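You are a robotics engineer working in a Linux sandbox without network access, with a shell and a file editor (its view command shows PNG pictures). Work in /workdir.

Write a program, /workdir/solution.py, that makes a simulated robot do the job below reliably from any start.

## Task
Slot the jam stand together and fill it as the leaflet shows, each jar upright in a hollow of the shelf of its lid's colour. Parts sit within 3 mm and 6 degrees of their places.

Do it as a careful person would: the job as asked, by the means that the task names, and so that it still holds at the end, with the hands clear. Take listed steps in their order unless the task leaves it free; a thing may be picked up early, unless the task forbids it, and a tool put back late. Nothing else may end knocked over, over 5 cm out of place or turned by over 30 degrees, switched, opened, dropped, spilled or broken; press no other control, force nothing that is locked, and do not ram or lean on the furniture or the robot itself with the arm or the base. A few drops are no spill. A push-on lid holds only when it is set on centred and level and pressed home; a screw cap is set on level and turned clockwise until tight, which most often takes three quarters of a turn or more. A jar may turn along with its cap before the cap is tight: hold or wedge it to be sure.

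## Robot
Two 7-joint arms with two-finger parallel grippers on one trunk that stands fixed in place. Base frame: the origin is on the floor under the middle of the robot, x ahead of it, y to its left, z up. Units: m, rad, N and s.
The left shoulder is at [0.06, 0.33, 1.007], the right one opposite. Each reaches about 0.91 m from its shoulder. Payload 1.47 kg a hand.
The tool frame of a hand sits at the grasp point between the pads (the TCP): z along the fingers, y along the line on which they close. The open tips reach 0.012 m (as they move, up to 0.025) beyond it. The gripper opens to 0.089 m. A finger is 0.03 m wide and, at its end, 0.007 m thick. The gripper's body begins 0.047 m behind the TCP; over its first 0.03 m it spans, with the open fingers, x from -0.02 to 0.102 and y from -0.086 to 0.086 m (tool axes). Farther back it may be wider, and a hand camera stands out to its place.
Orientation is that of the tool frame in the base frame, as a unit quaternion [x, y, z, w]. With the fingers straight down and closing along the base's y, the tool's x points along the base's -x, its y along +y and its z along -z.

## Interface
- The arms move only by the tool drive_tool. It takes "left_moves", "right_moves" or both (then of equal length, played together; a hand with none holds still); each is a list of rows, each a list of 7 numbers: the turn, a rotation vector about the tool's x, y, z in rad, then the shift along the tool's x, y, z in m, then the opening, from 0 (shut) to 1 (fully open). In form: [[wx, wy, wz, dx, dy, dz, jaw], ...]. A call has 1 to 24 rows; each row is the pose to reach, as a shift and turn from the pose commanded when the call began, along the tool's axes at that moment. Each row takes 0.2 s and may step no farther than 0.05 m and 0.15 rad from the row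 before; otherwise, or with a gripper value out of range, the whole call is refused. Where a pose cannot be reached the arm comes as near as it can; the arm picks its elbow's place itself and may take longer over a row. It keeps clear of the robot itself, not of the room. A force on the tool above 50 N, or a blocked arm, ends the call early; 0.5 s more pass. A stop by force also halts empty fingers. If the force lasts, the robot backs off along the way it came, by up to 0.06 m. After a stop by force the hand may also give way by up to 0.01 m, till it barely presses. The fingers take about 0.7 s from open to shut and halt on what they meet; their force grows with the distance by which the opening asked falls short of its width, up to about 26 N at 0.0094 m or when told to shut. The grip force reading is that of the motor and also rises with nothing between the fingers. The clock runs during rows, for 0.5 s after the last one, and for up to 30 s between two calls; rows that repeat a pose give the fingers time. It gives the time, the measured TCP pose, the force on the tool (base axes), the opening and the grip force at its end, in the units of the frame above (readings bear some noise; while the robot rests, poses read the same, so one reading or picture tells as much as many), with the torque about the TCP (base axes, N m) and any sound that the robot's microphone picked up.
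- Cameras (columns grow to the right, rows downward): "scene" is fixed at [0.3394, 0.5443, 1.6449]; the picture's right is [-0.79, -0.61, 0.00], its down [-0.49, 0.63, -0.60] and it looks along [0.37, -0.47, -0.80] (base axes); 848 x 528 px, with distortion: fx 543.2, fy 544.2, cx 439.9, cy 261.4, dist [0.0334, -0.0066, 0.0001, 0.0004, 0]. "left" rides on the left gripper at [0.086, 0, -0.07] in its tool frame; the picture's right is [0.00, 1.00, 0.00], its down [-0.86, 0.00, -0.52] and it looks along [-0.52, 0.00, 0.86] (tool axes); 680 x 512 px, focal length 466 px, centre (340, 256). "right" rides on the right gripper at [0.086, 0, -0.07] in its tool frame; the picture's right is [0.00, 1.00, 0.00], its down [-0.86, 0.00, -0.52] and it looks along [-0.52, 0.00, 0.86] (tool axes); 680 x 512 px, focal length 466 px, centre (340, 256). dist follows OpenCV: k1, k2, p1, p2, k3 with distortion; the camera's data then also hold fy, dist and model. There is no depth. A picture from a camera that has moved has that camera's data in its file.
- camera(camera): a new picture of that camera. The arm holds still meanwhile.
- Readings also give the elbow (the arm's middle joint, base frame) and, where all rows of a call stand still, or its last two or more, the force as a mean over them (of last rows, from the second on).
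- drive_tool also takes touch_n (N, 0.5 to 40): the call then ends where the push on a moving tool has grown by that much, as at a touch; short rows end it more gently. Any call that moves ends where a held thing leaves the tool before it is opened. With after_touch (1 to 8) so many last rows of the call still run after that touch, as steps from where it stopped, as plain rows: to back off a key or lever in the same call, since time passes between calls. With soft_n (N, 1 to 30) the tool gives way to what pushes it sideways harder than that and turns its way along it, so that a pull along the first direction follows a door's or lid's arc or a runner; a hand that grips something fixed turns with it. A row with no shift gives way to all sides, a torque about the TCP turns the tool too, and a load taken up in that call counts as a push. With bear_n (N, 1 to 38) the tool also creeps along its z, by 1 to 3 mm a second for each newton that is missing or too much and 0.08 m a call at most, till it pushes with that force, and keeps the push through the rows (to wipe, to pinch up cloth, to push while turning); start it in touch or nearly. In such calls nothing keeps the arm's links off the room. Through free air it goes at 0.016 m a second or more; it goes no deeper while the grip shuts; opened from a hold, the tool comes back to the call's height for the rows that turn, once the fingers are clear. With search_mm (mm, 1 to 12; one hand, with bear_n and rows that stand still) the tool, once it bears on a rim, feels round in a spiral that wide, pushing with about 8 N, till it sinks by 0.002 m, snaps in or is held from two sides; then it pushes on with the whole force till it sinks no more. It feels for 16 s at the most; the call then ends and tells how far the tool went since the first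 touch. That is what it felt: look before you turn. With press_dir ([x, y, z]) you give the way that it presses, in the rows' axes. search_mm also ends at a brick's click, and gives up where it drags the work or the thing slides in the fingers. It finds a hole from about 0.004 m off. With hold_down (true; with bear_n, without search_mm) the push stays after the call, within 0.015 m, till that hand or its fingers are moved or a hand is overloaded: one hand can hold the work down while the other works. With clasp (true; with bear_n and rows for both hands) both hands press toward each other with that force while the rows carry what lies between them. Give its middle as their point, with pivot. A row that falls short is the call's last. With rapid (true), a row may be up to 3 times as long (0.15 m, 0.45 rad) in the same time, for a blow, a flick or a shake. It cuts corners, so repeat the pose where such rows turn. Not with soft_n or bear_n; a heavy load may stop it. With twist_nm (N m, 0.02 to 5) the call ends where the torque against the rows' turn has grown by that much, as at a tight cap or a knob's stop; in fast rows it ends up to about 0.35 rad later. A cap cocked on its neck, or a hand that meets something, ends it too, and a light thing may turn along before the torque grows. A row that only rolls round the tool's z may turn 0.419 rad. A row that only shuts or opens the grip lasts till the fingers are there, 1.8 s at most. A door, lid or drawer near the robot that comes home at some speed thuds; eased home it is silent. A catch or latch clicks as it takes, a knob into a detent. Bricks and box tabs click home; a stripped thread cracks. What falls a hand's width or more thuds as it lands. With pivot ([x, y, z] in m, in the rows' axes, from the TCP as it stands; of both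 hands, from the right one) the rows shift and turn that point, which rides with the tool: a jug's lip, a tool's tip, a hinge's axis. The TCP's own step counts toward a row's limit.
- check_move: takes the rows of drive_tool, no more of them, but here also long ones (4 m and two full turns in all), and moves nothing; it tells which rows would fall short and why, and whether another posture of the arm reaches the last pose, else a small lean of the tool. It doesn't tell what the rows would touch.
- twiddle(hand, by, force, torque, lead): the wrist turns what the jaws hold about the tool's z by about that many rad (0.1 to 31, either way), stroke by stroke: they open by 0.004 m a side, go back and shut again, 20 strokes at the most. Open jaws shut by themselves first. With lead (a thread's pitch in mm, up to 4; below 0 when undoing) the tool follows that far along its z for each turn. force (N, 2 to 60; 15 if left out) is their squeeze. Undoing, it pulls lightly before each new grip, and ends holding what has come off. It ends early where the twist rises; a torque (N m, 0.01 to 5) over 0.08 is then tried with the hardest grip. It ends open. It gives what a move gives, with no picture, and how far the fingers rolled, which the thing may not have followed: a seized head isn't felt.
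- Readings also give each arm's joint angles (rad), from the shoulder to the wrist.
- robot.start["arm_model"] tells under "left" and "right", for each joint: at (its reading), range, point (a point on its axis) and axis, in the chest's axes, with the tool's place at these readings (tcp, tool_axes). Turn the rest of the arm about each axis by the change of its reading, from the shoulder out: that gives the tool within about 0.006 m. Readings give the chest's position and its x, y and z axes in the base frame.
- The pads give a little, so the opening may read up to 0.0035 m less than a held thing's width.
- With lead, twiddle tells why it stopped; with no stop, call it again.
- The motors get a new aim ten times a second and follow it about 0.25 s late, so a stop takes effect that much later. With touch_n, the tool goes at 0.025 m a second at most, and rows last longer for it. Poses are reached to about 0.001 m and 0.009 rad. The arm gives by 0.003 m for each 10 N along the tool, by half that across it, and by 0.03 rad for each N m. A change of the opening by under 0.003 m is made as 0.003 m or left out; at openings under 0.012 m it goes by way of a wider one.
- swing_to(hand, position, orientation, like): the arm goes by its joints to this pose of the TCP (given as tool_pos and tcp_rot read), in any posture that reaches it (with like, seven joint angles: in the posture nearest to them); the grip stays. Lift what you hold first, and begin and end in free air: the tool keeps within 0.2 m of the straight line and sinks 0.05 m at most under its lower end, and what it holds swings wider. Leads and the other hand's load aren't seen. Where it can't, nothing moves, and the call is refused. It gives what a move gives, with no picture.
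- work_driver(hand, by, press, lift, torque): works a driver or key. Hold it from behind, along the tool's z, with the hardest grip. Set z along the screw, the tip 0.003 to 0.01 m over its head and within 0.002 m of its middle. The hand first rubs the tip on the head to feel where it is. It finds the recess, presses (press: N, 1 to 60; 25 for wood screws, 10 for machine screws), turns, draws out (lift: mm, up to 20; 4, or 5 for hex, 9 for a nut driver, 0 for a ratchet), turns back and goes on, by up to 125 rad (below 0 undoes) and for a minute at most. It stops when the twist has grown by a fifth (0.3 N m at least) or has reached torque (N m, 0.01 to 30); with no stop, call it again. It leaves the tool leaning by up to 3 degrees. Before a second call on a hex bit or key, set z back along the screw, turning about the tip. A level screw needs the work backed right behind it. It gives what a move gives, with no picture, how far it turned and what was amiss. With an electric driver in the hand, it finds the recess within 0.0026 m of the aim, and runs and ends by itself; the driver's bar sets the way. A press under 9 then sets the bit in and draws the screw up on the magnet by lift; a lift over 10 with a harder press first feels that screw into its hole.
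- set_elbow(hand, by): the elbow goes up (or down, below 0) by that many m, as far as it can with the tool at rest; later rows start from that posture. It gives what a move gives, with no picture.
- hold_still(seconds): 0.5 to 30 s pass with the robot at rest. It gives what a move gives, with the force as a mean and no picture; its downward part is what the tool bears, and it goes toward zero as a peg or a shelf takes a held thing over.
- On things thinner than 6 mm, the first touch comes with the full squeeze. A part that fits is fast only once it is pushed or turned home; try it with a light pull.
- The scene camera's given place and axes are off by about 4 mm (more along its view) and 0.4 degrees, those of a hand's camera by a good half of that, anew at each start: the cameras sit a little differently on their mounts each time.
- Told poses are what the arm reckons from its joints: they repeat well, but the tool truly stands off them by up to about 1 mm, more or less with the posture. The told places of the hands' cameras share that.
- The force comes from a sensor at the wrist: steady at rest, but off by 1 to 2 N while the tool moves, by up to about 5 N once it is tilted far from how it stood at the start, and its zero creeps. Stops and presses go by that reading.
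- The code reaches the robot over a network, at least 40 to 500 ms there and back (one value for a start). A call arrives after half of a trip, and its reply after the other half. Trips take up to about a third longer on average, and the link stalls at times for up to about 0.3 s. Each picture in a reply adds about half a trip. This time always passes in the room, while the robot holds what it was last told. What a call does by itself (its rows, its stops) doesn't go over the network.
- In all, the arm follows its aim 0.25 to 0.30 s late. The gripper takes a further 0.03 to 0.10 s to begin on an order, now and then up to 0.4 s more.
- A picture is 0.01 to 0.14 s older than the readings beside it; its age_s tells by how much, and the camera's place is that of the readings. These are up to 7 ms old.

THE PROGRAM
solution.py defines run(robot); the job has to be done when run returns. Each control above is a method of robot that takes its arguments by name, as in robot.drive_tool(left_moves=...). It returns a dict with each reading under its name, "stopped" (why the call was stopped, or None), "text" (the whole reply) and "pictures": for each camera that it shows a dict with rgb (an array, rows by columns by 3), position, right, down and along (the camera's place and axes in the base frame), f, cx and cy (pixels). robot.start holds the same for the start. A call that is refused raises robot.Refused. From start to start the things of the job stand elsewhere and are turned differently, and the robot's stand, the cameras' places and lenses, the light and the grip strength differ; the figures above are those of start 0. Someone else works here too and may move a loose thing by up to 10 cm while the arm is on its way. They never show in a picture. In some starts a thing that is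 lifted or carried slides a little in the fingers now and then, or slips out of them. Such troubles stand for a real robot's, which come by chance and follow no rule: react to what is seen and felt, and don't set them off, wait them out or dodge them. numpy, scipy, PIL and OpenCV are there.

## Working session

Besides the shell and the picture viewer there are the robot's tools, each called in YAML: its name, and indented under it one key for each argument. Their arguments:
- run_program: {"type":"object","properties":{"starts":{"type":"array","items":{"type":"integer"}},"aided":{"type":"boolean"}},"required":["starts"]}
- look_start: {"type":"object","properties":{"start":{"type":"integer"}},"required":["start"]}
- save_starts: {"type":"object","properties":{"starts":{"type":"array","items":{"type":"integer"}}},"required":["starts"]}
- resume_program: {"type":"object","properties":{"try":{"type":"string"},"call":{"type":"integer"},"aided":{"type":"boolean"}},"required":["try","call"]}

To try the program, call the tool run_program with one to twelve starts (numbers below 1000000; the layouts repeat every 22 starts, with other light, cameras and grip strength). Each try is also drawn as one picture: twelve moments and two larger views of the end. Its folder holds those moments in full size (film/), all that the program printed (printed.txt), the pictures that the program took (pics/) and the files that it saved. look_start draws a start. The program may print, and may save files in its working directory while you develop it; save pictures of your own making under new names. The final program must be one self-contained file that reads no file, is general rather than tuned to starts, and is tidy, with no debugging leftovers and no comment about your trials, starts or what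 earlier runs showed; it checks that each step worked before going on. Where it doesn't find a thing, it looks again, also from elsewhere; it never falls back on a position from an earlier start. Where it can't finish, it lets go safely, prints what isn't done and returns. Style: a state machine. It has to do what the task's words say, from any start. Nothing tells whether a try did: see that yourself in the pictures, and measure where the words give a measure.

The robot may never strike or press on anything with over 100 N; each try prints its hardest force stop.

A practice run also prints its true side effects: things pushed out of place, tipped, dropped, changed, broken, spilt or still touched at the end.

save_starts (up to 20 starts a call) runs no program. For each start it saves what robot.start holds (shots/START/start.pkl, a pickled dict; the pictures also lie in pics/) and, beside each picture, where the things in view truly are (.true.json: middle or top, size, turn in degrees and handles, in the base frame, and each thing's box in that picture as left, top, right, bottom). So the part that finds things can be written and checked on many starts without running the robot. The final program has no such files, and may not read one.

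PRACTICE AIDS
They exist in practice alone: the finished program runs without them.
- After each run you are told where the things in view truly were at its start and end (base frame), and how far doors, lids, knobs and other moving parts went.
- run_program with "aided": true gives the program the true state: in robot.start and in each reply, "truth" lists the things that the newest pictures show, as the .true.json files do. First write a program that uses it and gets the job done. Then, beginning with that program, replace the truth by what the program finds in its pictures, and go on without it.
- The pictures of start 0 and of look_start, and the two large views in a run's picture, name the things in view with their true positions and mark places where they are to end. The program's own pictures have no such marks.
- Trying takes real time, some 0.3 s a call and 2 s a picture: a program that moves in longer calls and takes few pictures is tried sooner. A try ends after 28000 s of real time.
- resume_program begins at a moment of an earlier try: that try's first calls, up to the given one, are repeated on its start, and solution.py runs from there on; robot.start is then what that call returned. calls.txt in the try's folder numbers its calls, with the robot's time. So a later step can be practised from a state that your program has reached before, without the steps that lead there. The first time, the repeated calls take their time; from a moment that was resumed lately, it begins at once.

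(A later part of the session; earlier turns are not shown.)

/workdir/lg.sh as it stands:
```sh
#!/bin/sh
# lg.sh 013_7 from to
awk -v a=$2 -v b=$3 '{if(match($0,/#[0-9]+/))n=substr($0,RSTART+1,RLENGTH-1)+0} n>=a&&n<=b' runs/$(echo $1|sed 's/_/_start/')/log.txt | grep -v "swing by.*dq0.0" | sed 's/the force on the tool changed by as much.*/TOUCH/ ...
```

```bash
cd /workdir && cat src/e_arm.py; sed -n 1,235p src/d_plan.py
```

```text
# ---------------------------------------------------------------- one arm

SQUEEZE = 10 * MM


class Setback(Exception):
    """A step has not worked out."""


class FellShort(Setback):
    """The arm has not reached a pose in the posture that it came in."""


def require(condition, trouble):
    if not condition:
        raise Setback(trouble)


class Arm:
    """Drives one arm and keeps its readings; `aim` is the pose last commanded, `grip` the width of its load."""

    def __init__(self, robot, hand):
        self.robot, self.hand = robot, hand
        self.kinematics = Kinematics(robot.start["arm_model"][hand], np.array(robot.start["chest position"]))
        side = np.sign(self.kinematics.shoulder[1])
        self.rest = pose((0.33, 0.58 * side, 1.15), hand_down(0.7 * side))
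        self.mount, self.calibrated = np.eye(4), False
        self.note(robot.start)
        self.aim, self.opening, self.grip = self.pose, FULL_OPENING, None
        self.first_view = View(robot.start["pictures"][hand])
        self.camera_place = inverse(self.pose) @ self.first_view.told

    def note(self, reply):
        place, quaternion, self.width, self.joints = (
            reply[f"{self.hand}_{name}"] for name in ("tool_pos", "tcp_rot", "gripper_width", "joint angles"))
        self.pose = pose(place, Rotation.from_quat(quaternion).as_matrix())

    def holding(self):
        return self.grip is not None and abs(self.width - self.grip) < 4 * MM

    def drive(self, waypoints, pace=0.04, **touch):
        """Move through the poses; False if a touch that was asked for has ended the move."""
        path = []
        for A, B in zip([self.aim, *waypoints], waypoints):
            distance, angle = gap(A, B)
            count = int(max(distance / pace, angle / 0.14)) + 1
            path += [blend(A, B, (k + 1) / count) for k in range(count)]
        for first in range(0, len(path), 24):
            leg = path[first:first + 24]
            rows = [[*twist_of(inverse(self.aim) @ T).tolist(), self.opening / FULL_OPENING] for T in leg]
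            reply = self.robot.drive_tool(**{f"{self.hand}_moves": rows}, **touch)
            self.note(reply)
            passed = (blend(A, B, k / 50) for A, B in zip([self.aim, *leg], leg) for k in range(51))
            self.aim = min(passed, key=self.distance) if reply["stopped"] else leg[-1]
            if self.distance(self.aim) > 8 * MM:
                self.aim = self.pose
                if not reply["stopped"]:
                    raise FellShort("the arm fell short")
            require(self.grip is None or self.holding(), "the part left the fingers")
            if reply["stopped"]:
                require(touch, "the move was stopped")
                return False
        return True

    def distance(self, T):
        return np.dot(gap(T, self.pose), (1, 0.1))

    def shift(self, vector, **options):
        return self.drive([moved(self.aim, vector)], **options)

    def push(self, vector, force):
        """Move by the vector with at most that force, making up for what the arm gives."""
        way, goal = vector / np.linalg.norm(vector), self.aim[:3, 3] + vector
        for _ in range(3):
            short = (goal - self.pose[:3, 3]) @ way
            if short < 0.6 * MM or not self.shift(short * way, pace=3 * MM, touch_n=force):
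                return

    def rise(self, height):
        """Go up by that much, or as far as the arm can."""
        steps = np.linspace(0, height, 2 + int(height / 0.03))[1:] if height > 0 else []
        with contextlib.suppress(Setback):
            self.drive([self.kinematics.within_reach(moved(self.aim, step * UP)) for step in steps])

    def close_on(self, grasp):
        """Shut the fingers; where they don't find the grasp's width, open them again and return False."""
        self.set_opening(max(grasp.width - SQUEEZE, 0.0))
        self.grip = grasp.width
        if not self.holding():
            self.set_opening(grasp.opening)
        return self.holding()

    def set_opening(self, opening):
        self.opening, self.grip = opening, None
        self.drive([self.aim, self.aim])

    def swing(self, T, joints):
        """Go by the joints to a pose that is given in absolute terms; False if the robot refuses."""
        try:
            self.note(self.robot.swing_to(hand=self.hand, position=T[:3, 3].tolist(), like=list(map(float, joints)),
                                          orientation=Rotation.from_matrix(T[:3, :3]).as_quat().tolist()))
        except self.robot.Refused:
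            return False
        self.aim = T if self.distance(T) < 8 * MM else self.pose
        return True

    def high_above(self, goal):
        return self.kinematics.within_reach(moved(goal, max(SWING_HEIGHT - goal[2, 3], 0) * UP))

    def swing_over(self, goal):
        """Rise and go by the joints to a high goal, or to high above a low one, in the posture that suits it."""
        above = self.high_above(goal)
        posture = self.kinematics.best(goal) or self.kinematics.best(above)
        self.rise(SWING_HEIGHT - self.aim[2, 3])
        return posture and self.pose[2, 3] > SWING_HEIGHT - 0.04 and self.swing(above, posture[1])

    def turn_over(self, goal):
        """Swing over; where the robot refuses, go there in rows that turn the joints evenly."""
        if not self.swing_over(goal):
            posture = self.kinematics.best(self.high_above(goal))
            require(posture, "the place is out of reach")
            self.drive([self.high_above(self.kinematics.tool_at(joints))
                        for joints in np.linspace(self.joints, posture[1], 20)])

    def settle(self):
        """Command the aim anew, so that no error of relative moves remains."""
        self.swing(self.aim, self.joints)

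    def twisted(self):
        posture = self.kinematics.best(self.aim)
        return posture is None or abs(posture[1] - self.joints).max() > 1.6

    def outlook(self, tool, picture=None):
        """The camera's view from a tool pose; without a picture it only tells what would show."""
        view = copy.copy(self.first_view) if picture is None else View(picture)
        if picture is None:
            view.told = tool @ self.camera_place
        view.mount, view.screens = self.mount, gripper_boxes(self.width, camera=False).grown(2 * MM).at(tool)
        return view

    def look(self):
        return self.outlook(self.pose, self.robot.camera(camera=self.hand)["pictures"][self.hand])


# ---------------------------------------------------------------- grasps

@dataclass(eq=False)
class Grasp:
    tool: np.ndarray        # the TCP in the part's frame
    opening: float          # to come down and to let go
    width: float            # what the shut gripper should read
    cost: float
    in_hollow: bool = False


def waterline(depth, lean):
    """How far ahead of its lowest corner, and how far behind it, a dipped pad passes through a top face."""
    return min(30 * np.cos(lean), depth / max(np.tan(lean), 1e-3)), depth * np.tan(lean)


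def dipped(x, y, depth, width, heading, lean):
    """The TCP at which the pads dip `depth` under a top face, evenly about x, y (millimetres)."""
    axes, way = hand_down(heading, lean), np.copysign(1, lean)
    ahead, behind = waterline(depth, abs(lean))
    corner = apply(level(x, y, -depth, heading), (way * (behind - ahead) / 2, 0, 0)) * MM
    return pose(corner + axes @ (way * 15 * MM, 0, -tip_reach(width * MM)), axes)


def side_grasps():
    """Across the thickness, best deep down and near the middle; else by the ends of the middle tab."""
    for way, lean, y, depth in itertools.product((-1, 1), (0, 15, 30, 45, 60), (-60, -25, 8, 35, 60), (20, 30, 40)):
        axes = hand_down(way * np.pi / 2, lean * DEG)
        z = max(z for colour, z in STEP_Z.items() if y > STEP_Y[colour] - 31) - depth
        tool = pose(np.array([0, y, z + 8]) * MM - (tip_reach(9 * MM) - 8 * MM) * axes[:, 2], axes)
        if z > 15 and hand_boxes(20 * MM).at(tool).clearance(SIDE.boxes) > 5 * MM:
            cost = ((y - 10) / 60) ** 2 + ((lean - 20) / 60) ** 2 + (40 - depth) / 60 + 0.1 * (way > 0)
            yield Grasp(tool, 20 * MM, 9 * MM, cost)
    for heading, lean in itertools.product((0, np.pi), np.array([15, 30, 45]) * DEG):
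        axes = hand_down(heading, lean)
        tips = (STEP_Z["orange"] + 1.2 + 4.5 * np.tan(lean)) * MM * UP
        yield Grasp(pose(tips - tip_reach(22 * MM) * axes[:, 2], axes), 30 * MM, 22 * MM, 0.8 + lean ** 2)


def fallen_side_grasps():
    """From either face: by the top step, aslant so that it can be stood up, or from edge to edge."""
    for way in (-1, 1):
        face = pose((way * 4.5 * MM, 0, 0), np.array([(0, 0, 1), (0, -way, 0), (way, 0, 0)]).T)
        for heading, lean in ((np.pi, 60), (np.pi, 45), (np.pi, 30), (np.pi, 15), (0, -25), (0, -15)):
            tool = face @ dipped(82 if lean != 60 else 84, -way * 61, 7, 61, heading, lean * DEG)
            yield Grasp(tool, 69 * MM, 61 * MM, 1.5 + ((45 - abs(lean)) / 40) ** 2)
        for heading, lean in itertools.product((-np.pi / 2, np.pi / 2), np.array([0, 20, 40]) * DEG):
            for z, y, width, cost in ((40, 0, 80, 1.0), (32.5, -28, 65, 1.3), (20, -61, 64, 2.0)):
                tool = face @ dipped(z, -way * y, 7, width, heading, lean)
                if pad_boxes((width + 8) * MM).at(tool).clearance(SIDE.boxes) > MM:
                    yield Grasp(tool, (width + 8) * MM, width * MM, cost + lean ** 2)


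def shelf_grasps():
    """Across the width; else by the wall in front of a hollow, or, least firmly, from one hollow to another."""
    for heading, lean in itertools.product((0, np.pi), np.array([0, 20, 30, 42, 55]) * DEG):
        for x in (-58, -29, 0, 29, 58):
            yield Grasp(dipped(x, 0, 8.5, 58, heading, lean), 70 * MM, 58 * MM, (x / 70) ** 2 + 0.5 * lean ** 2)
        wall = 10 if lean else 16
        pinches = [(x, wall / 2 - 29, wall, heading, 0.3 + 1.2 * lean + (x / 40) ** 2) for x in HOLLOW_X]
        spans = [(0, 79, 3 + lean)] if lean else [(-29, 31.5, 0.6), (29, 31.5, 0.6)]
        pinches += [(x, 0, width, heading + np.pi / 2, cost) for x, width, cost in spans]
        for x, y, width, way, cost in pinches:
            yield Grasp(dipped(x, y, 5.2, width, way, lean), min(width + 12, 86) * MM, width * MM, cost, True)


def fallen_shelf_grasps():
    """Across the width from underneath, across the thickness from a long edge, or from corner to corner."""
    ways = [(180, 5, 8.5, 58, 0), (-90, 29, 20, 10, 0.5), *((roll, -3, 8.5, 58, 3) for roll in (-20, 20, 160, 200))]
    for roll, top, depth, width, cost in ways:
        face = pose(-SHELF_THICKNESS / 2 * MM * UP, turn((roll * DEG, 0, 0))) @ pose(top * MM * UP)
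        for x, heading, lean in itertools.product((-70, -30, 30, 70), (0, np.pi), np.array([0, 25, 45]) * DEG):
            yield Grasp(face @ dipped(x, 0, depth, width, heading, lean), (width + 12) * MM, width * MM,
                        cost + (x / 70) ** 2 + 0.5 * lean ** 2)


def round_jar(depth, lean, beyond):
    """The TCP with the tips that far beyond the point of a jar's axis at a depth (millimetres, degrees)."""
    axes = hand_down(0, lean * DEG)
    return pose(-depth * MM * UP - (tip_reach(38 * MM) - beyond * MM) * axes[:, 2], axes)


def jar_grasps():
    """By the lid; a fallen jar from any side by the lid, the middle or the glass, or from end to end."""
    for lean in (10, 20, 30, 40, 50):
        yield Grasp(round_jar(12, lean, 12), 47 * MM, 37.5 * MM, ((lean - 20) / 50) ** 2)
    for depth, lean in itertools.product((6, 20, 33), range(-160, 181, 20)):
        if 8 < depth + 6 * np.cos(lean * DEG) < 30 or 60 < abs(lean) < 120:
            yield Grasp(round_jar(depth, lean, 6), 47 * MM, 37.5 * MM, 2)
    for roll in (-np.pi / 2, np.pi / 2):
        yield Grasp(round_jar(JAR_HEIGHT / 2, 90, 4) @ level(0, 0, 0, roll), 51 * MM, JAR_HEIGHT * MM, 2.5)


GRASPS = {SIDE: [*side_grasps(), *fallen_side_grasps()], SHELF: [*shelf_grasps(), *fallen_shelf_grasps()],
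          JAR: list(jar_grasps())}
SYMMETRY = {FOOT: 1, SIDE: 1, SHELF: 2, JAR: 24}


@dataclass(eq=False)
class Push:
    """A way to move one spot of a seated part with the shut fingers; all in the part's frame."""
    spot: np.ndarray
    way: np.ndarray
    tools: list             # TCP poses that stand off by PUSH_GAP
    force: float
    beyond: float           # how much farther than its place the spot is driven


PUSH_GAP = 3 * MM


def pushes(tops, sunk, half_length):
    """Down on the top spots, and sideways level with the first of them or in their hollows (millimetres)."""
    def tools(x, y, z, depth, headings):
        return [level(0, 0, z * MM) @ dipped(x, y, depth, 0, heading * DEG, lean * DEG)
                for heading in headings for lean in (0, 20, 40)]

    off = PUSH_GAP / MM
    for x, y, z in tops:
        yield Push(np.array([x, y, z]) * MM, -UP, tools(x, y, z + sunk + off, sunk, range(0, 360, 45)), 22, 0.04)
    _, y, z = tops[0]
    for way in (-1, 1):
        sideways = tools(-way * (half_length + 7 + off), y, z, 5.5, (-90, 90))
        sideways += [dipped(x + way * (18.7 - off - sum(waterline(4.5, lean)) / 2), y, 4.5, 0, np.pi * (way > 0), lean)
                     for x, _, _ in tops for lean in (20 * DEG, 35 * DEG) if sunk]
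        yield Push(np.array([0, y, z]) * MM, np.array([way, 0, 0]), sideways, 10, 0.0)


PUSHES = {SIDE: list(pushes([(0, STEP_Y[c], STEP_Z[c] + STEM + CROWN) for c in ("purple", "red")], 0.5, 4.5)),
          SHELF: list(pushes([(x, 0, 0) for x in HOLLOW_X[::2]], HOLLOW_DEPTH, 110))}


def way_out(tool):
    """The steepest direction along the pads: the way to come and go without brushing what they grip."""
    way = UP - tool[2, 1] * tool[:3, 1]
    return way / np.linalg.norm(way)


def effort(kinematics, tool, opening, obstacles):
    """How hard and how tight it is to come down to a tool pose; infinite where it can't be done."""
    if tool[2, 2] > -0.2 or abs(wrap(heading_of(tool) - kinematics.bearing(tool[:3, 3]))) > 2.6:
        return np.inf
    low, high = kinematics.best(tool), kinematics.best(moved(tool, 0.025 * UP))
    if low is None or high is None:
        return np.inf
    strain, _, elbow, wrist = low
    hand = gripper_boxes(opening)
    room = min(hand.at(moved(tool, rise * way_out(tool))).clearance(obstacles, 8 * MM) for rise in (0, 0.025, 0.06))
    arm = Boxes.join([rod(elbow, wrist, 0.05), rod(wrist, apply(tool, (0, 0, -0.2)), 0.05)])
    if room < 0.8 * MM or arm.clearance(obstacles) < 5 * MM:
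        return np.inf
    return max(strain, high[0]) + 1.5 * MM / room + 2 * tool[2, 1] ** 2


def ways_round(T, count):
    return [T @ level(0, 0, 0, 2 * np.pi * k / count) for k in range(count)]


def easiest(kinematics, shape, T, grasp, obstacles):
    """(effort, pose) for the easiest of the ways round in which a shape can be taken to lie at T."""
    ways = ways_round(T, SYMMETRY[shape])
    return min(((effort(kinematics, P @ grasp.tool, grasp.opening, obstacles), P) for P in ways),
               key=lambda way: way[0])


SWING_HEIGHT = 1.1
STAND_BACK = 0.11


def backed(tool, distance):
    return tool @ pose((0, 0, -distance))


def leave_room(grasps, way):
    """Whether two hands can hold a part at once, the second that way round, and each can draw back from it."""
    a, b = (gripper_boxes(grasp.opening) for grasp in grasps)
    return all(a.at(backed(grasps[0].tool, p)).clearance(b.at(way @ backed(grasps[1].tool, q))) > 7 * MM
               for p, q in ((0, 0), (0.03, 0), (0, 0.03), (0.07, 0), (0, 0.07)))


def meeting(arms, tools, place):
    """(strain, pose) for a part that two arms hold over a place, from their own sides, by tools in its frame."""
    across = UP[[0, 2, 1]] * np.sign(arms[1].shoulder[1])
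    facing = Rotation.align_vectors([across], [tools[0][:3, 2] - tools[1][:3, 2]])[0].as_matrix()
    best = np.inf, None
    for roll in np.arange(0, 360, 15) * DEG:
        T = pose((*place, SWING_HEIGHT + 0.06), turn(roll * across) @ facing) @ pose(-(tools[0] + tools[1])[:3, 3] / 2)
        stops = [(arm, T @ backed(tool, back)) for arm, tool in zip(arms, tools) for back in (0, STAND_BACK)]
        postures = [arm.best(stop) if stop[2, 3] > SWING_HEIGHT else None for arm, stop in stops]
        if all(postures):
            best = min(best, (sum(posture[0] for posture in postures) / 2, T), key=lambda way: way[0])
    return best


# ---------------------------------------------------------------- routes

def route(kinematics, start, goal, body, obstacles, room):
    """Poses that lead up, across and down, as low as leaves the body room; the wrist never winds up."""
    ends = start, goal
    away = [wrap(heading_of(T) - kinematics.bearing(T[:3, 3])) for T in ends]
    leans = [pose(axes=turn(-heading_of(T) * UP) @ T[:3, :3]) for T in ends]

    def on_the_way(share, z):
        place = np.append(start[:2, 3] + share * (goal[:2, 3] - start[:2, 3]), z)
        heading = kinematics.bearing(place) + away[0] + share * (away[1] - away[0])
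        return kinematics.within_reach(level(*place, heading) @ blend(*leans, share))

    count = 2 + int(np.linalg.norm(goal[:2, 3] - start[:2, 3]) / 0.02 + abs(away[1] - away[0]) / 0.15)
    for height in max(start[2, 3], goal[2, 3]) + np.arange(0, 0.2, 0.015):
        across = [on_the_way(share, height) for share in np.linspace(0, 1, count)]
        if all(body.at(T).clearance(obstacles, room) >= room for T in across):
            break
    up = [on_the_way(0, z) for z in np.arange(start[2, 3] + 0.02, height, 0.02)]
    down = [on_the_way(1, z) for z in np.arange(height - 0.02, goal[2, 3], -0.02)]
    return [*up, across[0], *across, across[-1], *down, goal]


CAMERA_PLACE = np.array([0.085, 0.0, -0.07])
CAMERA_PITCH = 31 * DEG


def viewpoint(kinematics, target, offset, heading, obstacles):
    """A tool pose from which the camera looks at the target, from as near that offset as there is room."""
    bearing = kinematics.bearing(target)
    for back in sorted(np.arange(-0.2, 0.6, 0.04), key=abs):
        sight = offset - apply(level(0, 0, 0, bearing), (back, 0, 0))
        slant = Rotation.from_quat([*np.cross(UP, sight), np.linalg.norm(sight) + sight[2]]).as_matrix()
        axes = slant @ hand_down(bearing + heading, CAMERA_PITCH)
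        tool = pose(target + sight - axes @ CAMERA_PLACE, axes)
        posture = kinematics.best(tool)
        if posture and posture[0] < 0.6 and gripper_boxes(FULL_OPENING).at(tool).clearance(obstacles) > 0.02:
            return tool
    return None
```

```bash
cd /workdir && ./lg.sh 028_68 458 492 | cut -c1-260; cat src/log.py | head -99; cat pv.py
```

```text
  #458 pic 107 right
     fit jar n140 s0.86 d[-0.1 -0.1 0.0 -0.3 0.4 -0.0]
GRASP #458 t884
  #459 t887 r n2 T3 at[343.5 -373.3 796.7] err[-0.5 -0.4 0.1] F[-0.3 -0.4 0.6] w46.7  
  #460 t889 r n2  at[343.7 -373.4 797.0] err[-0.3 -0.5 0.4] F[-0.3 -0.4 1.1] w37.2  
  #461 pic 108 right
     fit jar n107 s0.93 d[-0.2 -0.1 -0.0 -0.2 0.9 0.2]
  #462 t891 r n1  at[344.4 -373.2 816.8] err[0.4 -0.3 0.2] F[0.1 -0.5 0.1] w37.2  
CARRY #462 t891
  #463 SOUND ['heard: thud']
  #463 t893 r n26  at[343.5 -372.7 954.2] err[-10.1 -242.6 42.3] F[0.2 -0.5 0.2] w27.7  the held thing left the tool; the command [0.1 -0.6 -0.3 2.6 -0.0 1.2 -2.2]
!! CARRY: the part left the fingers
RECOVER #463 t893
  #464 t894 r n2  at[343.6 -372.8 954.1] err[-0.4 0.1 -0.1] F[0.0 -0.4 0.7] w27.7  
  #465 t896 r n3  at[343.2 -372.3 1034.0] err[-0.8 0.6 -0.2] F[0.1 -0.5 0.7] w27.7  
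     forget red jar [342.2 -371.0 954.3]
SEEK #465 t896
  #466 t902 r n24  at[302.1 -496.3 1002.7] err[-1.2 -0.1 -0.2] F[0.3 -0.8 0.1] w88.9  [-0.6 -0.7 -0.4 2.7 0.4 1.2 -0.8]
  #467 pic 109 right
  #468 t906 r n24  at[159.6 -417.9 1003.3] err[93.8 -50.8 11.1] F[0.4 -1.2 0.2] w88.9  [-1.0 -1.5 -0.9 2.9 0.1 1.7 -1.3]
  #469 t908 r n4  at[160.0 -417.9 1099.7] err[0.4 0.0 -0.3] F[0.5 -1.4 0.1] w88.9  
  #470 t910 r swing by[-94.2 50.9 0.1] dq1.3 off0.3 
  #471 t912 r n10  at[66.0 -367.2 1072.5] err[0.2 -0.1 80.3] F[1.0 -1.0 0.1] w88.9  [-2.2 -0.9 -0.8 2.7 0.3 2.3 -2.2]
!! SEEK: the arm fell short
RECOVER #471 t912
  #472 t913 r n2  at[66.0 -367.2 1072.7] err[0.0 0.0 0.2] F[1.2 -0.8 -0.1] w88.9  
  #473 t914 r n1  at[66.2 -367.1 1100.2] err[0.2 0.1 0.2] F[0.7 -0.4 0.2] w88.9  
SEEK #473 t914
  #475 t923 r n32  at[381.7 -301.7 990.9] err[-0.6 -0.7 -1.2] F[0.2 -1.0 0.6] w88.9  [-1.4 -1.0 0.7 2.8 1.4 1.8 -1.5]
  #476 pic 110 right
  #477 t928 r n16  at[368.5 -143.9 986.1] err[-0.0 -0.3 -1.2] F[0.3 -0.8 0.7] w88.9  [-0.6 -1.5 1.0 2.7 1.2 1.2 -0.7]
  #478 pic 111 right
  #479 t930 r n4  at[368.8 -144.4 1098.8] err[0.3 -0.8 -1.2] F[0.2 -1.0 -0.1] w88.9  
  #480 t933 r swing by[-24.1 95.6 1.2] dq1.5 off0.2 
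  #481 t936 r n9  at[344.5 -49.5 1002.6] err[-0.1 -0.2 -0.5] F[0.9 -0.5 0.6] w88.9  [0.7 -0.4 0.4 2.4 -0.6 1.0 0.8]
  #482 pic 112 right
     fit stand n1315 s0.88 d[-0.3 -1.2 0.3 0.3 0.4 0.3]
     fit stand n763 s0.90 d[0.0 -0.1 1.8 -0.5 0.2 0.8]
     fit stand n962 s0.94 d[-0.2 -0.1 2.0 -0.6 0.0 0.2]
     fit jar n229 s0.89 d[-0.2 -0.1 0.0 0.0 0.0 -0.2]
     fit jar n324 s0.92 d[0.3 0.2 0.0 0.0 0.1 -0.1]
     fit jar n360 s0.92 d[0.8 -1.3 -0.0 0.1 0.1 -0.2]
     fit jar n300 s0.90 d[4.4 -6.5 0.0 0.1 -0.0 0.2]
     fit jar n331 s0.94 d[-1.2 5.9 0.0 0.3 -0.1 0.4]
     fit jar n331 s0.92 d[-0.3 -6.5 0.0 0.2 0.0 0.6]
     fit shelf n157 s0.80 d[-0.5 2.8 -1.7 -0.1 -0.1 -0.1]
     fit jar n277 s0.88 d[2.1 -8.4 0.0 -0.0 -0.0 0.0]
     fit jar n302 s0.91 d[4.1 -7.1 -0.0 0.3 0.0 0.5]
     fit shelf n388 s0.93 d[-2.4 -7.3 0.2 0.0 -0.1 -0.5]
     fit shelf n421 s0.93 d[-3.5 0.4 -3.1 -0.0 0.1 -0.2]
     fit side n162 s0.95 d[0.0 2.8 -2.0 -0.1 -0.2 -0.0]
     fit stand n1287 s0.87 d[0.2 -0.3 0.3 -0.0 -0.0 -0.0]
     fit stand n762 s0.90 d[-0.3 -0.2 0.1 0.0 -0.0 -0.1]
     fit stand n970 s0.93 d[-0.7 0.2 0.0 0.0 -0.0 -0.0]
     fit jar n234 s0.89 d[-0.4 -0.0 0.0 0.0 0.0 -0.0]
     fit jar n324 s0.92 d[0.1 0.2 0.0 0.0 0.0 -0.0]
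     fit jar n355 s0.92 d[0.6 -0.3 0.0 0.0 -0.0 -0.0]
     fit jar n302 s0.89 d[2.3 -2.0 0.0 0.0 -0.0 0.0]
     fit jar n332 s0.91 d[0.1 -1.6 0.0 0.0 -0.0 0.0]
     fit jar n332 s0.94 d[-0.9 1.6 0.0 -0.0 -0.0 -0.0]
     fit shelf n157 s0.80 d[-0.7 0.0 -0.0 -0.0 0.0 -0.0]
     fit jar n300 s0.92 d[1.6 -2.3 -0.0 -0.0 -0.0 0.0]
     fit jar n277 s0.88 d[-0.0 -2.6 -0.0 -0.0 -0.0 0.0]
     fit shelf n385 s0.93 d[-1.1 -0.5 -0.1 0.0 0.0 -0.0]
     fit shelf n424 s0.93 d[-2.3 0.3 -0.3 0.0 0.0 0.0]
     fit side n156 s0.95 d[-0.0 3.0 -2.0 -0.1 -0.1 0.0]
SEEK #482 t936
  #483 t961 r n12  at[344.4 -126.0 988.3] err[0.2 -0.0 0.3] F[-0.2 -1.3 0.9] w88.9  [1.1 -1.1 -0.8 2.9 -0.2 0.5 -0.2]
  #484 pic 113 right
  #485 t963 r n4  at[344.2 -126.2 1099.9] err[-0.0 -0.2 -0.1] F[-0.5 -1.4 0.1] w88.9  
  #486 t965 r swing by[-112.2 107.5 0.4] dq0.9 off0.3 
  #487 t968 r n10  at[231.7 -19.5 987.5] err[-0.3 -0.8 -0.3] F[0.3 -0.9 -0.1] w88.9  [1.8 -0.8 -0.4 2.8 -1.2 1.0 1.1]
  #488 pic 114 right
  #489 t971 r n11  at[270.3 83.4 1010.4] err[0.5 0.1 0.2] F[0.2 -1.0 0.4] w88.9  [1.9 -0.1 -0.6 2.1 -0.6 1.2 0.6]
  #490 pic 115 right
     fit stand n920 s0.95 d[-0.1 0.1 -0.3 0.1 0.3 0.4]
     fit stand n1172 s0.93 d[-1.2 0.3 0.2 0.0 -0.5 -0.2]
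     fit stand n1259 s0.89 d[-0.4 0.6 1.4 -0.5 -0.2 -0.5]
     fit jar n308 s0.93 d[-0.9 -0.6 0.0 0.0 -0.0 0.0]
     fit jar n354 s0.92 d[-4.9 -0.4 -0.0 0.0 -0.0 -0.1]
     fit jar n266 s0.88 d[0.0 0.0 0.0 0.1 0.0 -0.1]
     fit jar n358 s0.95 d[-2.5 -2.1 -0.0 0.0 -0.0 0.0]
     fit jar n338 s0.91 d[-2.5 -0.7 -0.0 0.0 -0.0 0.0]
     fit jar n290 s0.91 d[4.6 -1.5 -0.0 -0.0 0.0 0.0]
     fit shelf n312 s0.91 d[3.2 -2.1 2.3 -0.2 0.0 0.1]
     fit jar n353 s0.95 d[-0.5 -0.6 -0.0 -0.0 0.0 0.1]
     fit jar n330 s0.90 d[-1.1 1.1 0.0 0.0 -0.0 0.0]
     fit shelf n341 s0.92 d[-5.0 1.0 -0.3 0.0 -0.0 0.1]
     fit shelf n440 s0.92 d[-0.9 -2.9 -0.3 0.0 0.0 -0.2]
     fit side n189 s0.88 d[-0.0 3.4 2.4 0.1 -0.1 0.0]
     fit stand n932 s0.94 d[0.1 -0.0 0.0 0.0 0.0 0.0]
     fit stand n1134 s0.94 d[-0.3 0.2 0.2 -0.0 -0.0 0.0]
     fit stand n1231 s0.89 d[-0.4 0.1 -0.1 -0.0 -0.0 0.0]
     fit jar n302 s0.93 d[-0.7 -0.6 0.0 0.0 -0.0 -0.0]
     fit jar n352 s0.92 d[-1.2 -0.1 -0.0 0.0 -0.0 0.0]
     fit jar n266 s0.88 d[0.0 0.1 0.0 0.0 -0.0 0.0]
     fit jar n354 s0.95 d[-0.5 -0.6 0.0 -0.0 0.0 -0.0]
     fit jar n337 s0.91 d[-0.6 0.0 0.0 0.0 0.0 -0.0]
     fit jar n288 s0.90 d[1.7 -0.4 -0.0 -0.0 -0.0 0.0]
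     fit shelf n313 s0.91 d[0.5 0.1 -0.1 -0.0 0.0 0.0]
     fit jar n359 s0.95 d[-0.4 -0.2 -0.0 -0.0 0.0 -0.0]
     fit jar n334 s0.91 d[-0.1 0.4 0.0 -0.0 -0.0 -0.0]
     fit shelf n341 s0.92 d[-1.6 0.1 -0.1 -0.0 0.0 -0.0]
     fit shelf n456 s0.90 d[-0.0 -0.4 0.1 -0.0 0.0 -0.0]
     fit side n193 s0.88 d[0.0 3.6 2.5 0.1 -0.2 0.0]
SEEK #490 t971
  #492 t1002 r n40  at[553.4 -498.6 1001.9] err[0.1 -0.3 0.2] F[0.0 -1.0 0.7] w88.9  [1.2 -1.3 -1.3 2.1 -0.9 1.0 0.4]

# ======== dev logging
import pickle,sys,time,traceback,resource
np.set_printoptions(precision=1,suppress=True,linewidth=200)
_L=open('log.txt','w'); _P=[]; _J=[None]; _T=[0]; _S=[]
def L(*a): _print(*a,file=_L); _L.flush()
_print=print
def print(*a): _print(f'#{_J[0].robot.n}',*a); L('!!',*a)
def _v(a,k=1e3): return '['+' '.join(f'{x*k:.1f}' for x in a)+']'
class Spy:
    def __init__(s,r): s.r=r; s.start=r.start; s.Refused=r.Refused; s.n=0; s.last=r.start; s.drop=None; s.dropped=set()
    def __getattr__(s,name):
        def call(**k):
            s.n+=1; cut=False
            if name=='drive_tool' and s.drop is not None:
                key=[q for q in k if q.endswith('_moves')][0]; rows=k[key]
                if s.drop<len(rows):
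                    k[key]=rows[:s.drop]+[r[:6]+[min(1,r[6]+.25)] for r in (rows+rows[-1:]*2)[s.drop:s.drop+3]]; k[key]=k[key][:24]; cut=True; s.drop=None
                else: s.drop-=len(rows)
            try:
                r=getattr(s.r,name)(**k)
                if cut: r['stopped']='injected drop'
            except s.r.Refused as e: L(f'  #{s.n} REFUSED',name,str(e)[:200]); raise
            _T[0]=r.get('clock',_T[0])
            if name=='camera':
                c=k['camera']; p=dict(r['pictures'][c]); p['rgb']=cv2.imencode('.jpg',np.asarray(p['rgb']),[cv2.IMWRITE_JPEG_QUALITY,92,cv2.IMWRITE_JPEG_SAMPLING_FACTOR,cv2.IMWRITE_JPEG_SAMPLING_FACTOR_444])[1]
                j=_J[0]; a=j.arms.get(c)
                _P.append(dict(n=s.n,cam=c,pic=p,truth=r.get('truth'),mount=a and a.mount,tool=a and a.pose,width=a and a.width,state=getattr(j,'_state',''),
                   parts=[(KINDS[q.shape],q.colour,q.pose.copy(),q.held) for q in j.world.parts],fits=[]))
                L(f'  #{s.n} pic {len(_P)-1} {c}')
            else:
                s.last=r; x=[l for l in r['text'].split('\n') if 'heard' in l or 'thud' in l]
                if x: L(f'  #{s.n} SOUND',x)
            return r
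        return call
def _wrap(cls,name,after):
    f=getattr(cls,name)
    def g(self,*a,**k):
        return after(f,self,*a,**k)
    setattr(cls,name,g)
def _drive(f,self,wp,*a,**k):
    j=_J[0]; step=len(j.world.stand())
    if getattr(j,'_state','')=='carry' and step in DROPS and step not in self.robot.dropped and len(wp)>12:
        self.robot.dropped.add(step); self.robot.drop=int(np.random.default_rng().uniform(0,.85)*len(wp))
    try: return f(self,wp,*a,**k)
    finally:
      if wp:
        e=self.pose[:3,3]-wp[-1][:3,3]; t=_J[0].transfer; h=''; last=self.robot.last
        if t and t.in_hand is not None and getattr(_J[0],'_state','') in('seat','release'): h=' home'+_v(self.pose[:3,3]-(t.end@inverse(t.in_hand))[:3,3])
        L(f'  #{self.robot.n} t{_T[0]:.0f} {self.hand[0]} n{len(wp)} {"T%g"%k["touch_n"] if "touch_n" in k else ""} at{_v(self.pose[:3,3])}{h or " err"+_v(e)} F{_v(last[self.hand+"_force"],1)} w{self.width*1e3:.1f}',(last['stopped'] or '').split(':')[-1][:42],_v(self.joints,1) if len(wp)>8 else '')
_wrap(Arm,'drive',_drive)
def _swing(f,self,T,like):
    p=self.pose; q=np.array(self.joints); r=f(self,T,like); L(f'  #{self.robot.n} t{_T[0]:.0f} {self.hand[0]} swing by{_v(self.pose[:3,3]-p[:3,3])} dq{abs(self.joints-q).max():.1f} off{abs(np.array(like)-self.joints).max():.1f}',self.robot.last['stopped'] or ''); return r
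_wrap(Arm,'swing',_swing)
_refit=refit
def refit(view,shape,guess,*a,**k):
    r=_refit(view,shape,guess,*a,**k)
    if getattr(_J[0],'_state','')!='survey':
        L(f'     fit {KINDS.get(shape,"stand")} n{r.count} s{r.support:.2f} d{_v(twist_of(inverse(guess)@r.pose))}')
        for p in _P[-len(view):]: p['fits'].append((KINDS.get(shape,'foot'),guess,r.pose))
    return r
def _discover(f,self,views,*a):
    n=len(self.parts); f(self,views,*a)
    for p in self.parts[n:]:
        if _J[0]._state!='survey': L(f'     found {p} at{_v(p.pose[:3,3])} z{_v(p.pose[:3,2],100)}')
        for q in _P[-len(views):]: q['fits'].append((KINDS[p.shape],p.pose,p.pose))
_wrap(World,'discover',_discover)
def _forget(f,self,p): L('     forget',p,_v(p.pose[:3,3])); f(self,p)
_wrap(World,'forget',_forget)
def _state(name):
    def after(f,self):
        self._state=name; L(f'{name.upper()} #{self.robot.n} t{_T[0]:.0f}'); W=self.world
        if name=='plan': _S.append(dict(n=self.robot.n,parts=[(KINDS[q.shape],q.colour,q.pose.tolist()) for q in W.parts],berths=[(KINDS[q.shape],q.colour,q.pose.tolist()) for q in W.berths],mounts={h:a.mount.tolist() for h,a in self.arms.items()}))
        if name=='press': print('press',[(f'{d*1e3:.1f}',str(s.part),int(p.way@(1,2,3))) for d,s,p in self.faults()])
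        if name=='plan' and STOP_AFTER and len(W.stand())>STOP_AFTER and not self.faults(): return State.FINISH
        r=f(self); t=self.transfer
        if name=='survey':
            L('  mounts',[_v(twist_of(a.mount)) for a in self.arms.values()])
            if W.missing(): print('missing',[(KINDS[a],b) for a,b in W.missing().elements()])
        if name=='plan' and t and r is State.APPROACH:
            L(f'  == {t.part} {t.arm.hand} cost {t.cost:.1f} lean {np.degrees(np.arccos(-t.grasp.tool[2,2])):.0f} at{_v(t.grasp.tool[:3,3])} w{t.grasp.width*1e3:.0f} from{_v(t.start[:3,3])} to{_v(t.end[:3,3])}','' if t.seat else 'RELAY' if not t.onward else f'PASS lean {np.degrees(np.arccos(-t.onward.grasp.tool[2,2])):.0f} at{_v(t.onward.grasp.tool[:3,3])}')
        if name in('check','inspect'):
            L('  off',' '.join(f'{KINDS[s.shape][:2]}'+_v(apply(inverse(W.foot.pose),apply(s.part.pose,q))-apply(s.place,q)) for s in W.seats for q in[(0,.061,.108) if s.shape is SIDE else (0,0,0)] if s.part and (name=='inspect' or s.part is t.part)))
        return r
    _wrap(Job,name,after)
for _s in State:
    if _s is not State.END: _state(_s.name.lower())
STOP_AFTER=0; RESUME=None; DROPS=()
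def run(robot):
    if RESUME: robot.start['pictures']={c:robot.camera(camera=c)['pictures'][c] for c in ('left','right')}
    spy=Spy(robot); j=_J[0]=Job(spy); j.robot=spy
    try:
        if RESUME:
            SH={v:k for k,v in KINDS.items()}
            j.world.parts,j.world.berths=([Part(SH[k],c,np.array(T)) for k,c,T in RESUME[key]] for key in('parts','berths')); j.world.fill_seats()
            for h,a in j.arms.items(): a.mount=np.array(RESUME['mounts'][h]); a.calibrated=True; a.opening=min(a.width,FULL_OPENING); a.settle()
        j.run(); [j.robot.camera(camera=c) for c in ('scene',)]
    except Exception: traceback.print_exc(file=sys.stdout); traceback.print_exc(file=_L)
    print('t',_T[0],'MB',resource.getrusage(0).ru_maxrss//1024); pickle.dump(_P[:260],open('pics.pkl','wb')); pickle.dump(_S,open('plans.pkl','wb')); _L.close()
exec(open('/workdir/vt.py').read())
cols=int(sys.argv[1]); sc=float(sys.argv[2]); it=[(a.split(':')[0],int(i)) for a in sys.argv[3:] for i in a.split(':')[1].split(',')]
it=[(r.replace('_','_start') if 'start' not in r else r,i) for r,i in it]
sheet([pdraw(r,i,sc) for r,i in it],cols,'/workdir/tmp/a.png',1,[f"{r}:{i} {pics(r)[i]['state']}" for r,i in it])
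```

```bash
cd /workdir && ./lg.sh 028_68 490 570 | grep -v " fit " | cut -c1-140 | grep -E "pic|SEEK|err\[[-0-9. ]*[0-9][0-9]\.[0-9]" | tr '\n' ';' | cut -c1-1500; python3 pv.py 3 0.6 028_68:109,110,116,117,118,119,120,121,122
```

```text
  #490 pic 115 right;SEEK #490 t971;  #493 pic 116 right;  #497 pic 117 right;  #499 pic 118 right;SEEK #499 t1015;  #503 pic 119 right;  #505 pic 120 right;  #507 pic 121 right;SEEK #507 t1046;  #509 pic 122 right;  #511 pic 123 right;  #513 pic 124 right;SEEK #513 t1075;  #517 pic 125 right;  #518 t1102 r n24  at[160.0 -418.7 1003.6] err[94.2 -51.4 11.4] F[0.2 -1.1 0.3] w88.9  [-1.1 -1.4 -0.8 2.9 0.2 1.7 -1.4];  #521 t1108 r n10  at[65.9 -367.7 1072.1] err[0.1 -0.4 79.9] F[1.2 -1.2 0.3] w88.9  [-2.2 -0.9 -0.8 2.7 0.3 2.3 -2.2];!! SEEK: the arm fell short;SEEK #523 t1111;  #526 pic 126 right;  #528 pic 127 right;  #532 pic 128 right;SEEK #532 t1132;  #534 pic 129 right;  #538 pic 130 right;  #540 pic 131 right;SEEK #540 t1166;  #543 pic 132 right;  #547 pic 133 right;  #549 pic 134 right;SEEK #549 t1209;  #553 pic 135 right;  #555 pic 136 right;  #557 pic 137 right;SEEK #557 t1239;  #559 pic 138 right;  #561 pic 139 right;  #563 pic 140 right;  #569 pic 141 scene;
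```

View /workdir/tmp/a.png

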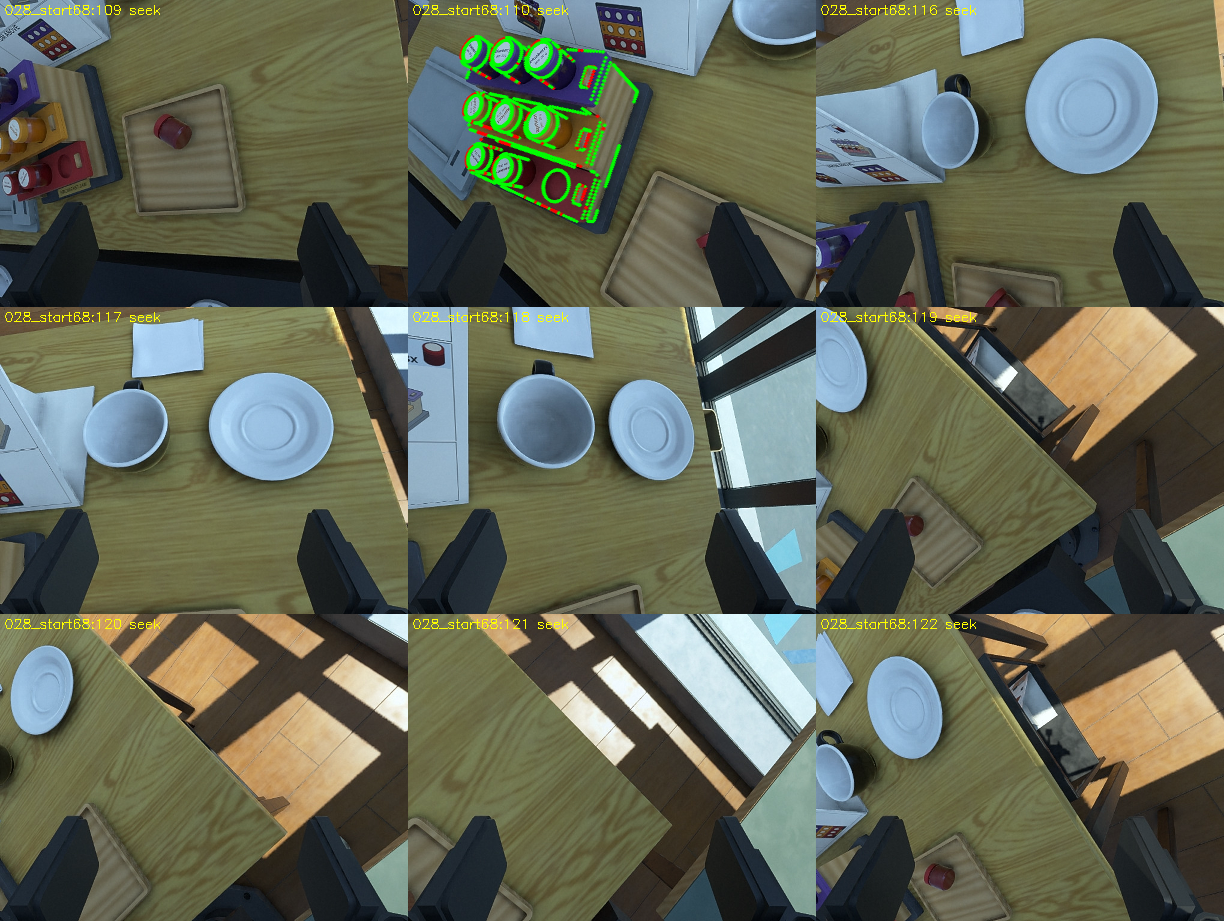

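```bash
cd /workdir && sed -n 1,30p src/a_core.py; sed -n '/^def tip_reach/,$p' src/a_core.py
```

```text
import contextlib
import copy
import itertools
from collections import Counter
from dataclasses import dataclass, replace
from enum import Enum, auto

import cv2
import numpy as np
from scipy import ndimage
from scipy.spatial.transform import Rotation

MM = 1e-3
DEG = np.pi / 180
UP = np.array([0.0, 0.0, 1.0])


# ---------------------------------------------------------------- poses (4 x 4)

def pose(position=(0, 0, 0), axes=None):
    T = np.eye(4)
    T[:3, 3] = position
    if axes is not None:
        T[:3, :3] = axes
    return T


def turn(vector):
    return Rotation.from_rotvec(vector).as_matrix()

def tip_reach(opening):
    """How far the finger tips stand beyond the TCP at an opening."""
    return np.sqrt(0.0547 ** 2 - (opening / 2 - 0.0095) ** 2) - 0.030


def pad_boxes(opening):
    w, t = opening / 2 / MM, tip_reach(opening) / MM
    return Boxes.of([(-15, 15, s * w, s * (w + 7), t - 40, t) for s in (-1, 1)])


def hand_boxes(opening, camera=True):
    """All of the gripper but its pads."""
    w, t = opening / 2 / MM, tip_reach(opening) / MM
    elbow = 55 + 0.72 * w
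    spans = [(-23, 34, -52, 52, -85, -47), (-37, 37, -52, 52, -150, -85), (-38, 38, -53, 53, -190, -150),
             (-58, -30, -18, 18, -122, -83)]
    if camera:
        spans += [(72, 109, -15, 15, -101, -65), (34, 80, -6, 6, -130, -88)]
    for s in (-1, 1):
        spans += [(-8, 8, s * (w + 7), s * (w + 13), t - 42, t - 8),
                  (-16, 16, s * (w + 1), s * (w + 18), -50, t - 40),
                  (-7, 7, s * (w + 18), s * (w + 30), -50, t - 46),
                  (-7, 7, s * (w + 18), s * elbow, -92, t - 57)]
    return Boxes.of(spans)


def gripper_boxes(opening, camera=True):
    return Boxes.join([pad_boxes(opening), hand_boxes(opening, camera)])


# ---------------------------------------------------------------- arm kinematics

UPPER_ARM = np.array([0.0525, 0.0, 0.293])
FOREARM = np.array([-0.0775, 0.0, 0.3425])
WRIST_TO_TCP = np.array([-0.076, 0.0, 0.2468])
STRAIGHT_ELBOW = np.arctan2(UPPER_ARM[0], UPPER_ARM[2]) - np.arctan2(FOREARM[0], FOREARM[2])


class Kinematics:
    """Closed-form postures of one arm, one for each angle of its last joint."""

    def __init__(self, model, chest):
        self.shoulder = np.array(model["point"][0]) + chest
        self.range = np.array(model["range"])
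        sign = np.sign(model["axis"][0][2])
        self.signs = np.array([sign, 1, sign, 1, sign, 1, sign])
        self.roll = np.linspace(-2.95, 2.95, 119)
        self.unroll = turn(np.outer(-self.roll, UP))

    def tool_at(self, joints):
        links = [(0, 0, 0), (0, 0, 0), UPPER_ARM, FOREARM, (0, 0, 0), WRIST_TO_TCP, (0, 0, 0)]
        T = pose(self.shoulder)
        for k, (angle, link) in enumerate(zip(joints * self.signs, links)):
            T = T @ pose(axes=turn((0, angle, 0) if k % 2 else angle * UP)) @ pose(link)
        return T @ level(0, 0, 0, np.pi)

    def postures(self, T):
        """Joint angles (n, 7), elbows and wrists (n, 3) of the postures that reach T."""
        R6 = T[:3, :3] @ np.diag([-1.0, -1.0, 1.0]) @ self.unroll
        reach = T[:3, 3] - R6 @ WRIST_TO_TCP - self.shoulder
        a, b = np.linalg.norm(UPPER_ARM), np.linalg.norm(FOREARM)
        cosine = ((reach ** 2).sum(1) - a * a - b * b) / (2 * a * b)
        keep = np.tile(np.flatnonzero(abs(cosine) < 1), 2)
        if not len(keep):
            return np.zeros((0, 7)), np.zeros((0, 3)), np.zeros((0, 3))
        side = np.repeat([-1, 1], len(keep) // 2)
        R6, reach, q7 = R6[keep], reach[keep], self.roll[keep]
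        q4 = STRAIGHT_ELBOW + np.arccos(cosine[keep])
        unbend = turn(np.outer(-q4, (0, 1, 0)))
        g = unbend @ UPPER_ARM + FOREARM
        rx, rz = (reach * R6[..., 0]).sum(1), (reach * R6[..., 2]).sum(1)
        ratio = g[:, 2] / np.hypot(rx, rz)
        q6 = wrap(side * np.arccos(np.clip(ratio, -1, 1)) - np.arctan2(rx, rz))
        z4 = np.cos(q6)[:, None] * R6[..., 2] - np.sin(q6)[:, None] * R6[..., 0]
        x4 = (reach - g[:, 2:] * z4) / g[:, :1]
        y4 = np.cross(z4, x4)
        q5 = np.arctan2(-(x4 * R6[..., 1]).sum(1), (y4 * R6[..., 1]).sum(1))
        R3 = np.stack([x4, y4, z4], 2) @ unbend
        q1, q2 = np.arctan2(R3[:, 1, 2], R3[:, 0, 2]), np.arccos(np.clip(R3[:, 2, 2], -1, 1))
        q3 = np.arctan2(R3[:, 2, 1], -R3[:, 2, 0])
        back = abs(q1) + abs(q3) > np.pi
        q1, q2, q3 = wrap(q1 + back * np.pi), np.where(back, -q2, q2), wrap(q3 + back * np.pi)
        q = np.stack([q1, q2, q3, q4, q5, q6, q7], 1) * self.signs
        good = (abs(ratio) < 1) & (q > self.range[:, 0] + 0.1).all(1) & (q < self.range[:, 1] - 0.1).all(1)
        return q[good], (self.shoulder + R3 @ UPPER_ARM)[good], (self.shoulder + reach)[good]

    def best(self, T):
        """(strain, joints, elbow, wrist) of the easiest elbow-up posture at T, or None."""
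        q, elbow, wrist = self.postures(T)
        good = elbow[:, 2] > (self.shoulder[2] + wrist[:, 2]) / 2 + 0.03
        good &= (q[:, 3] > 0.68) & (q[:, 3] < 2.8) & (abs(q[:, 4]) < 2.2)
        if not good.any():
            return None
        q, elbow, wrist = q[good], elbow[good], wrist[good]
        strain = (4 * np.maximum(1.15 - q[:, 3], 0) ** 2 + 4 * np.maximum(q[:, 3] - 2.6, 0) ** 2
                  + 0.05 * q[:, 2] ** 2 + 0.05 * q[:, 4] ** 2 + np.maximum(abs(q[:, 6]) - 2.3, 0) ** 2
                  + np.maximum(0.3 - q[:, 5], 0) ** 2)
        k = np.argmin(strain)
        return strain[k], q[k], elbow[k], wrist[k]

    def bearing(self, point):
        return np.arctan2(*(point - self.shoulder)[1::-1])

    def within_reach(self, T):
        """T, drawn toward the middle of the arm's range as far as it takes to reach it with some slack."""
        radius = np.linalg.norm((T[:3, 3] - self.shoulder)[:2])
        outward = apply(level(0, 0, 0, self.bearing(T[:3, 3])), (1, 0, 0))
        for shift in np.arange(0, 0.48 - radius, np.copysign(5 * MM, 0.48 - radius)):
            if self.best(moved(T, shift * outward)) is not None:
                return moved(T, shift * outward)
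        return T
```

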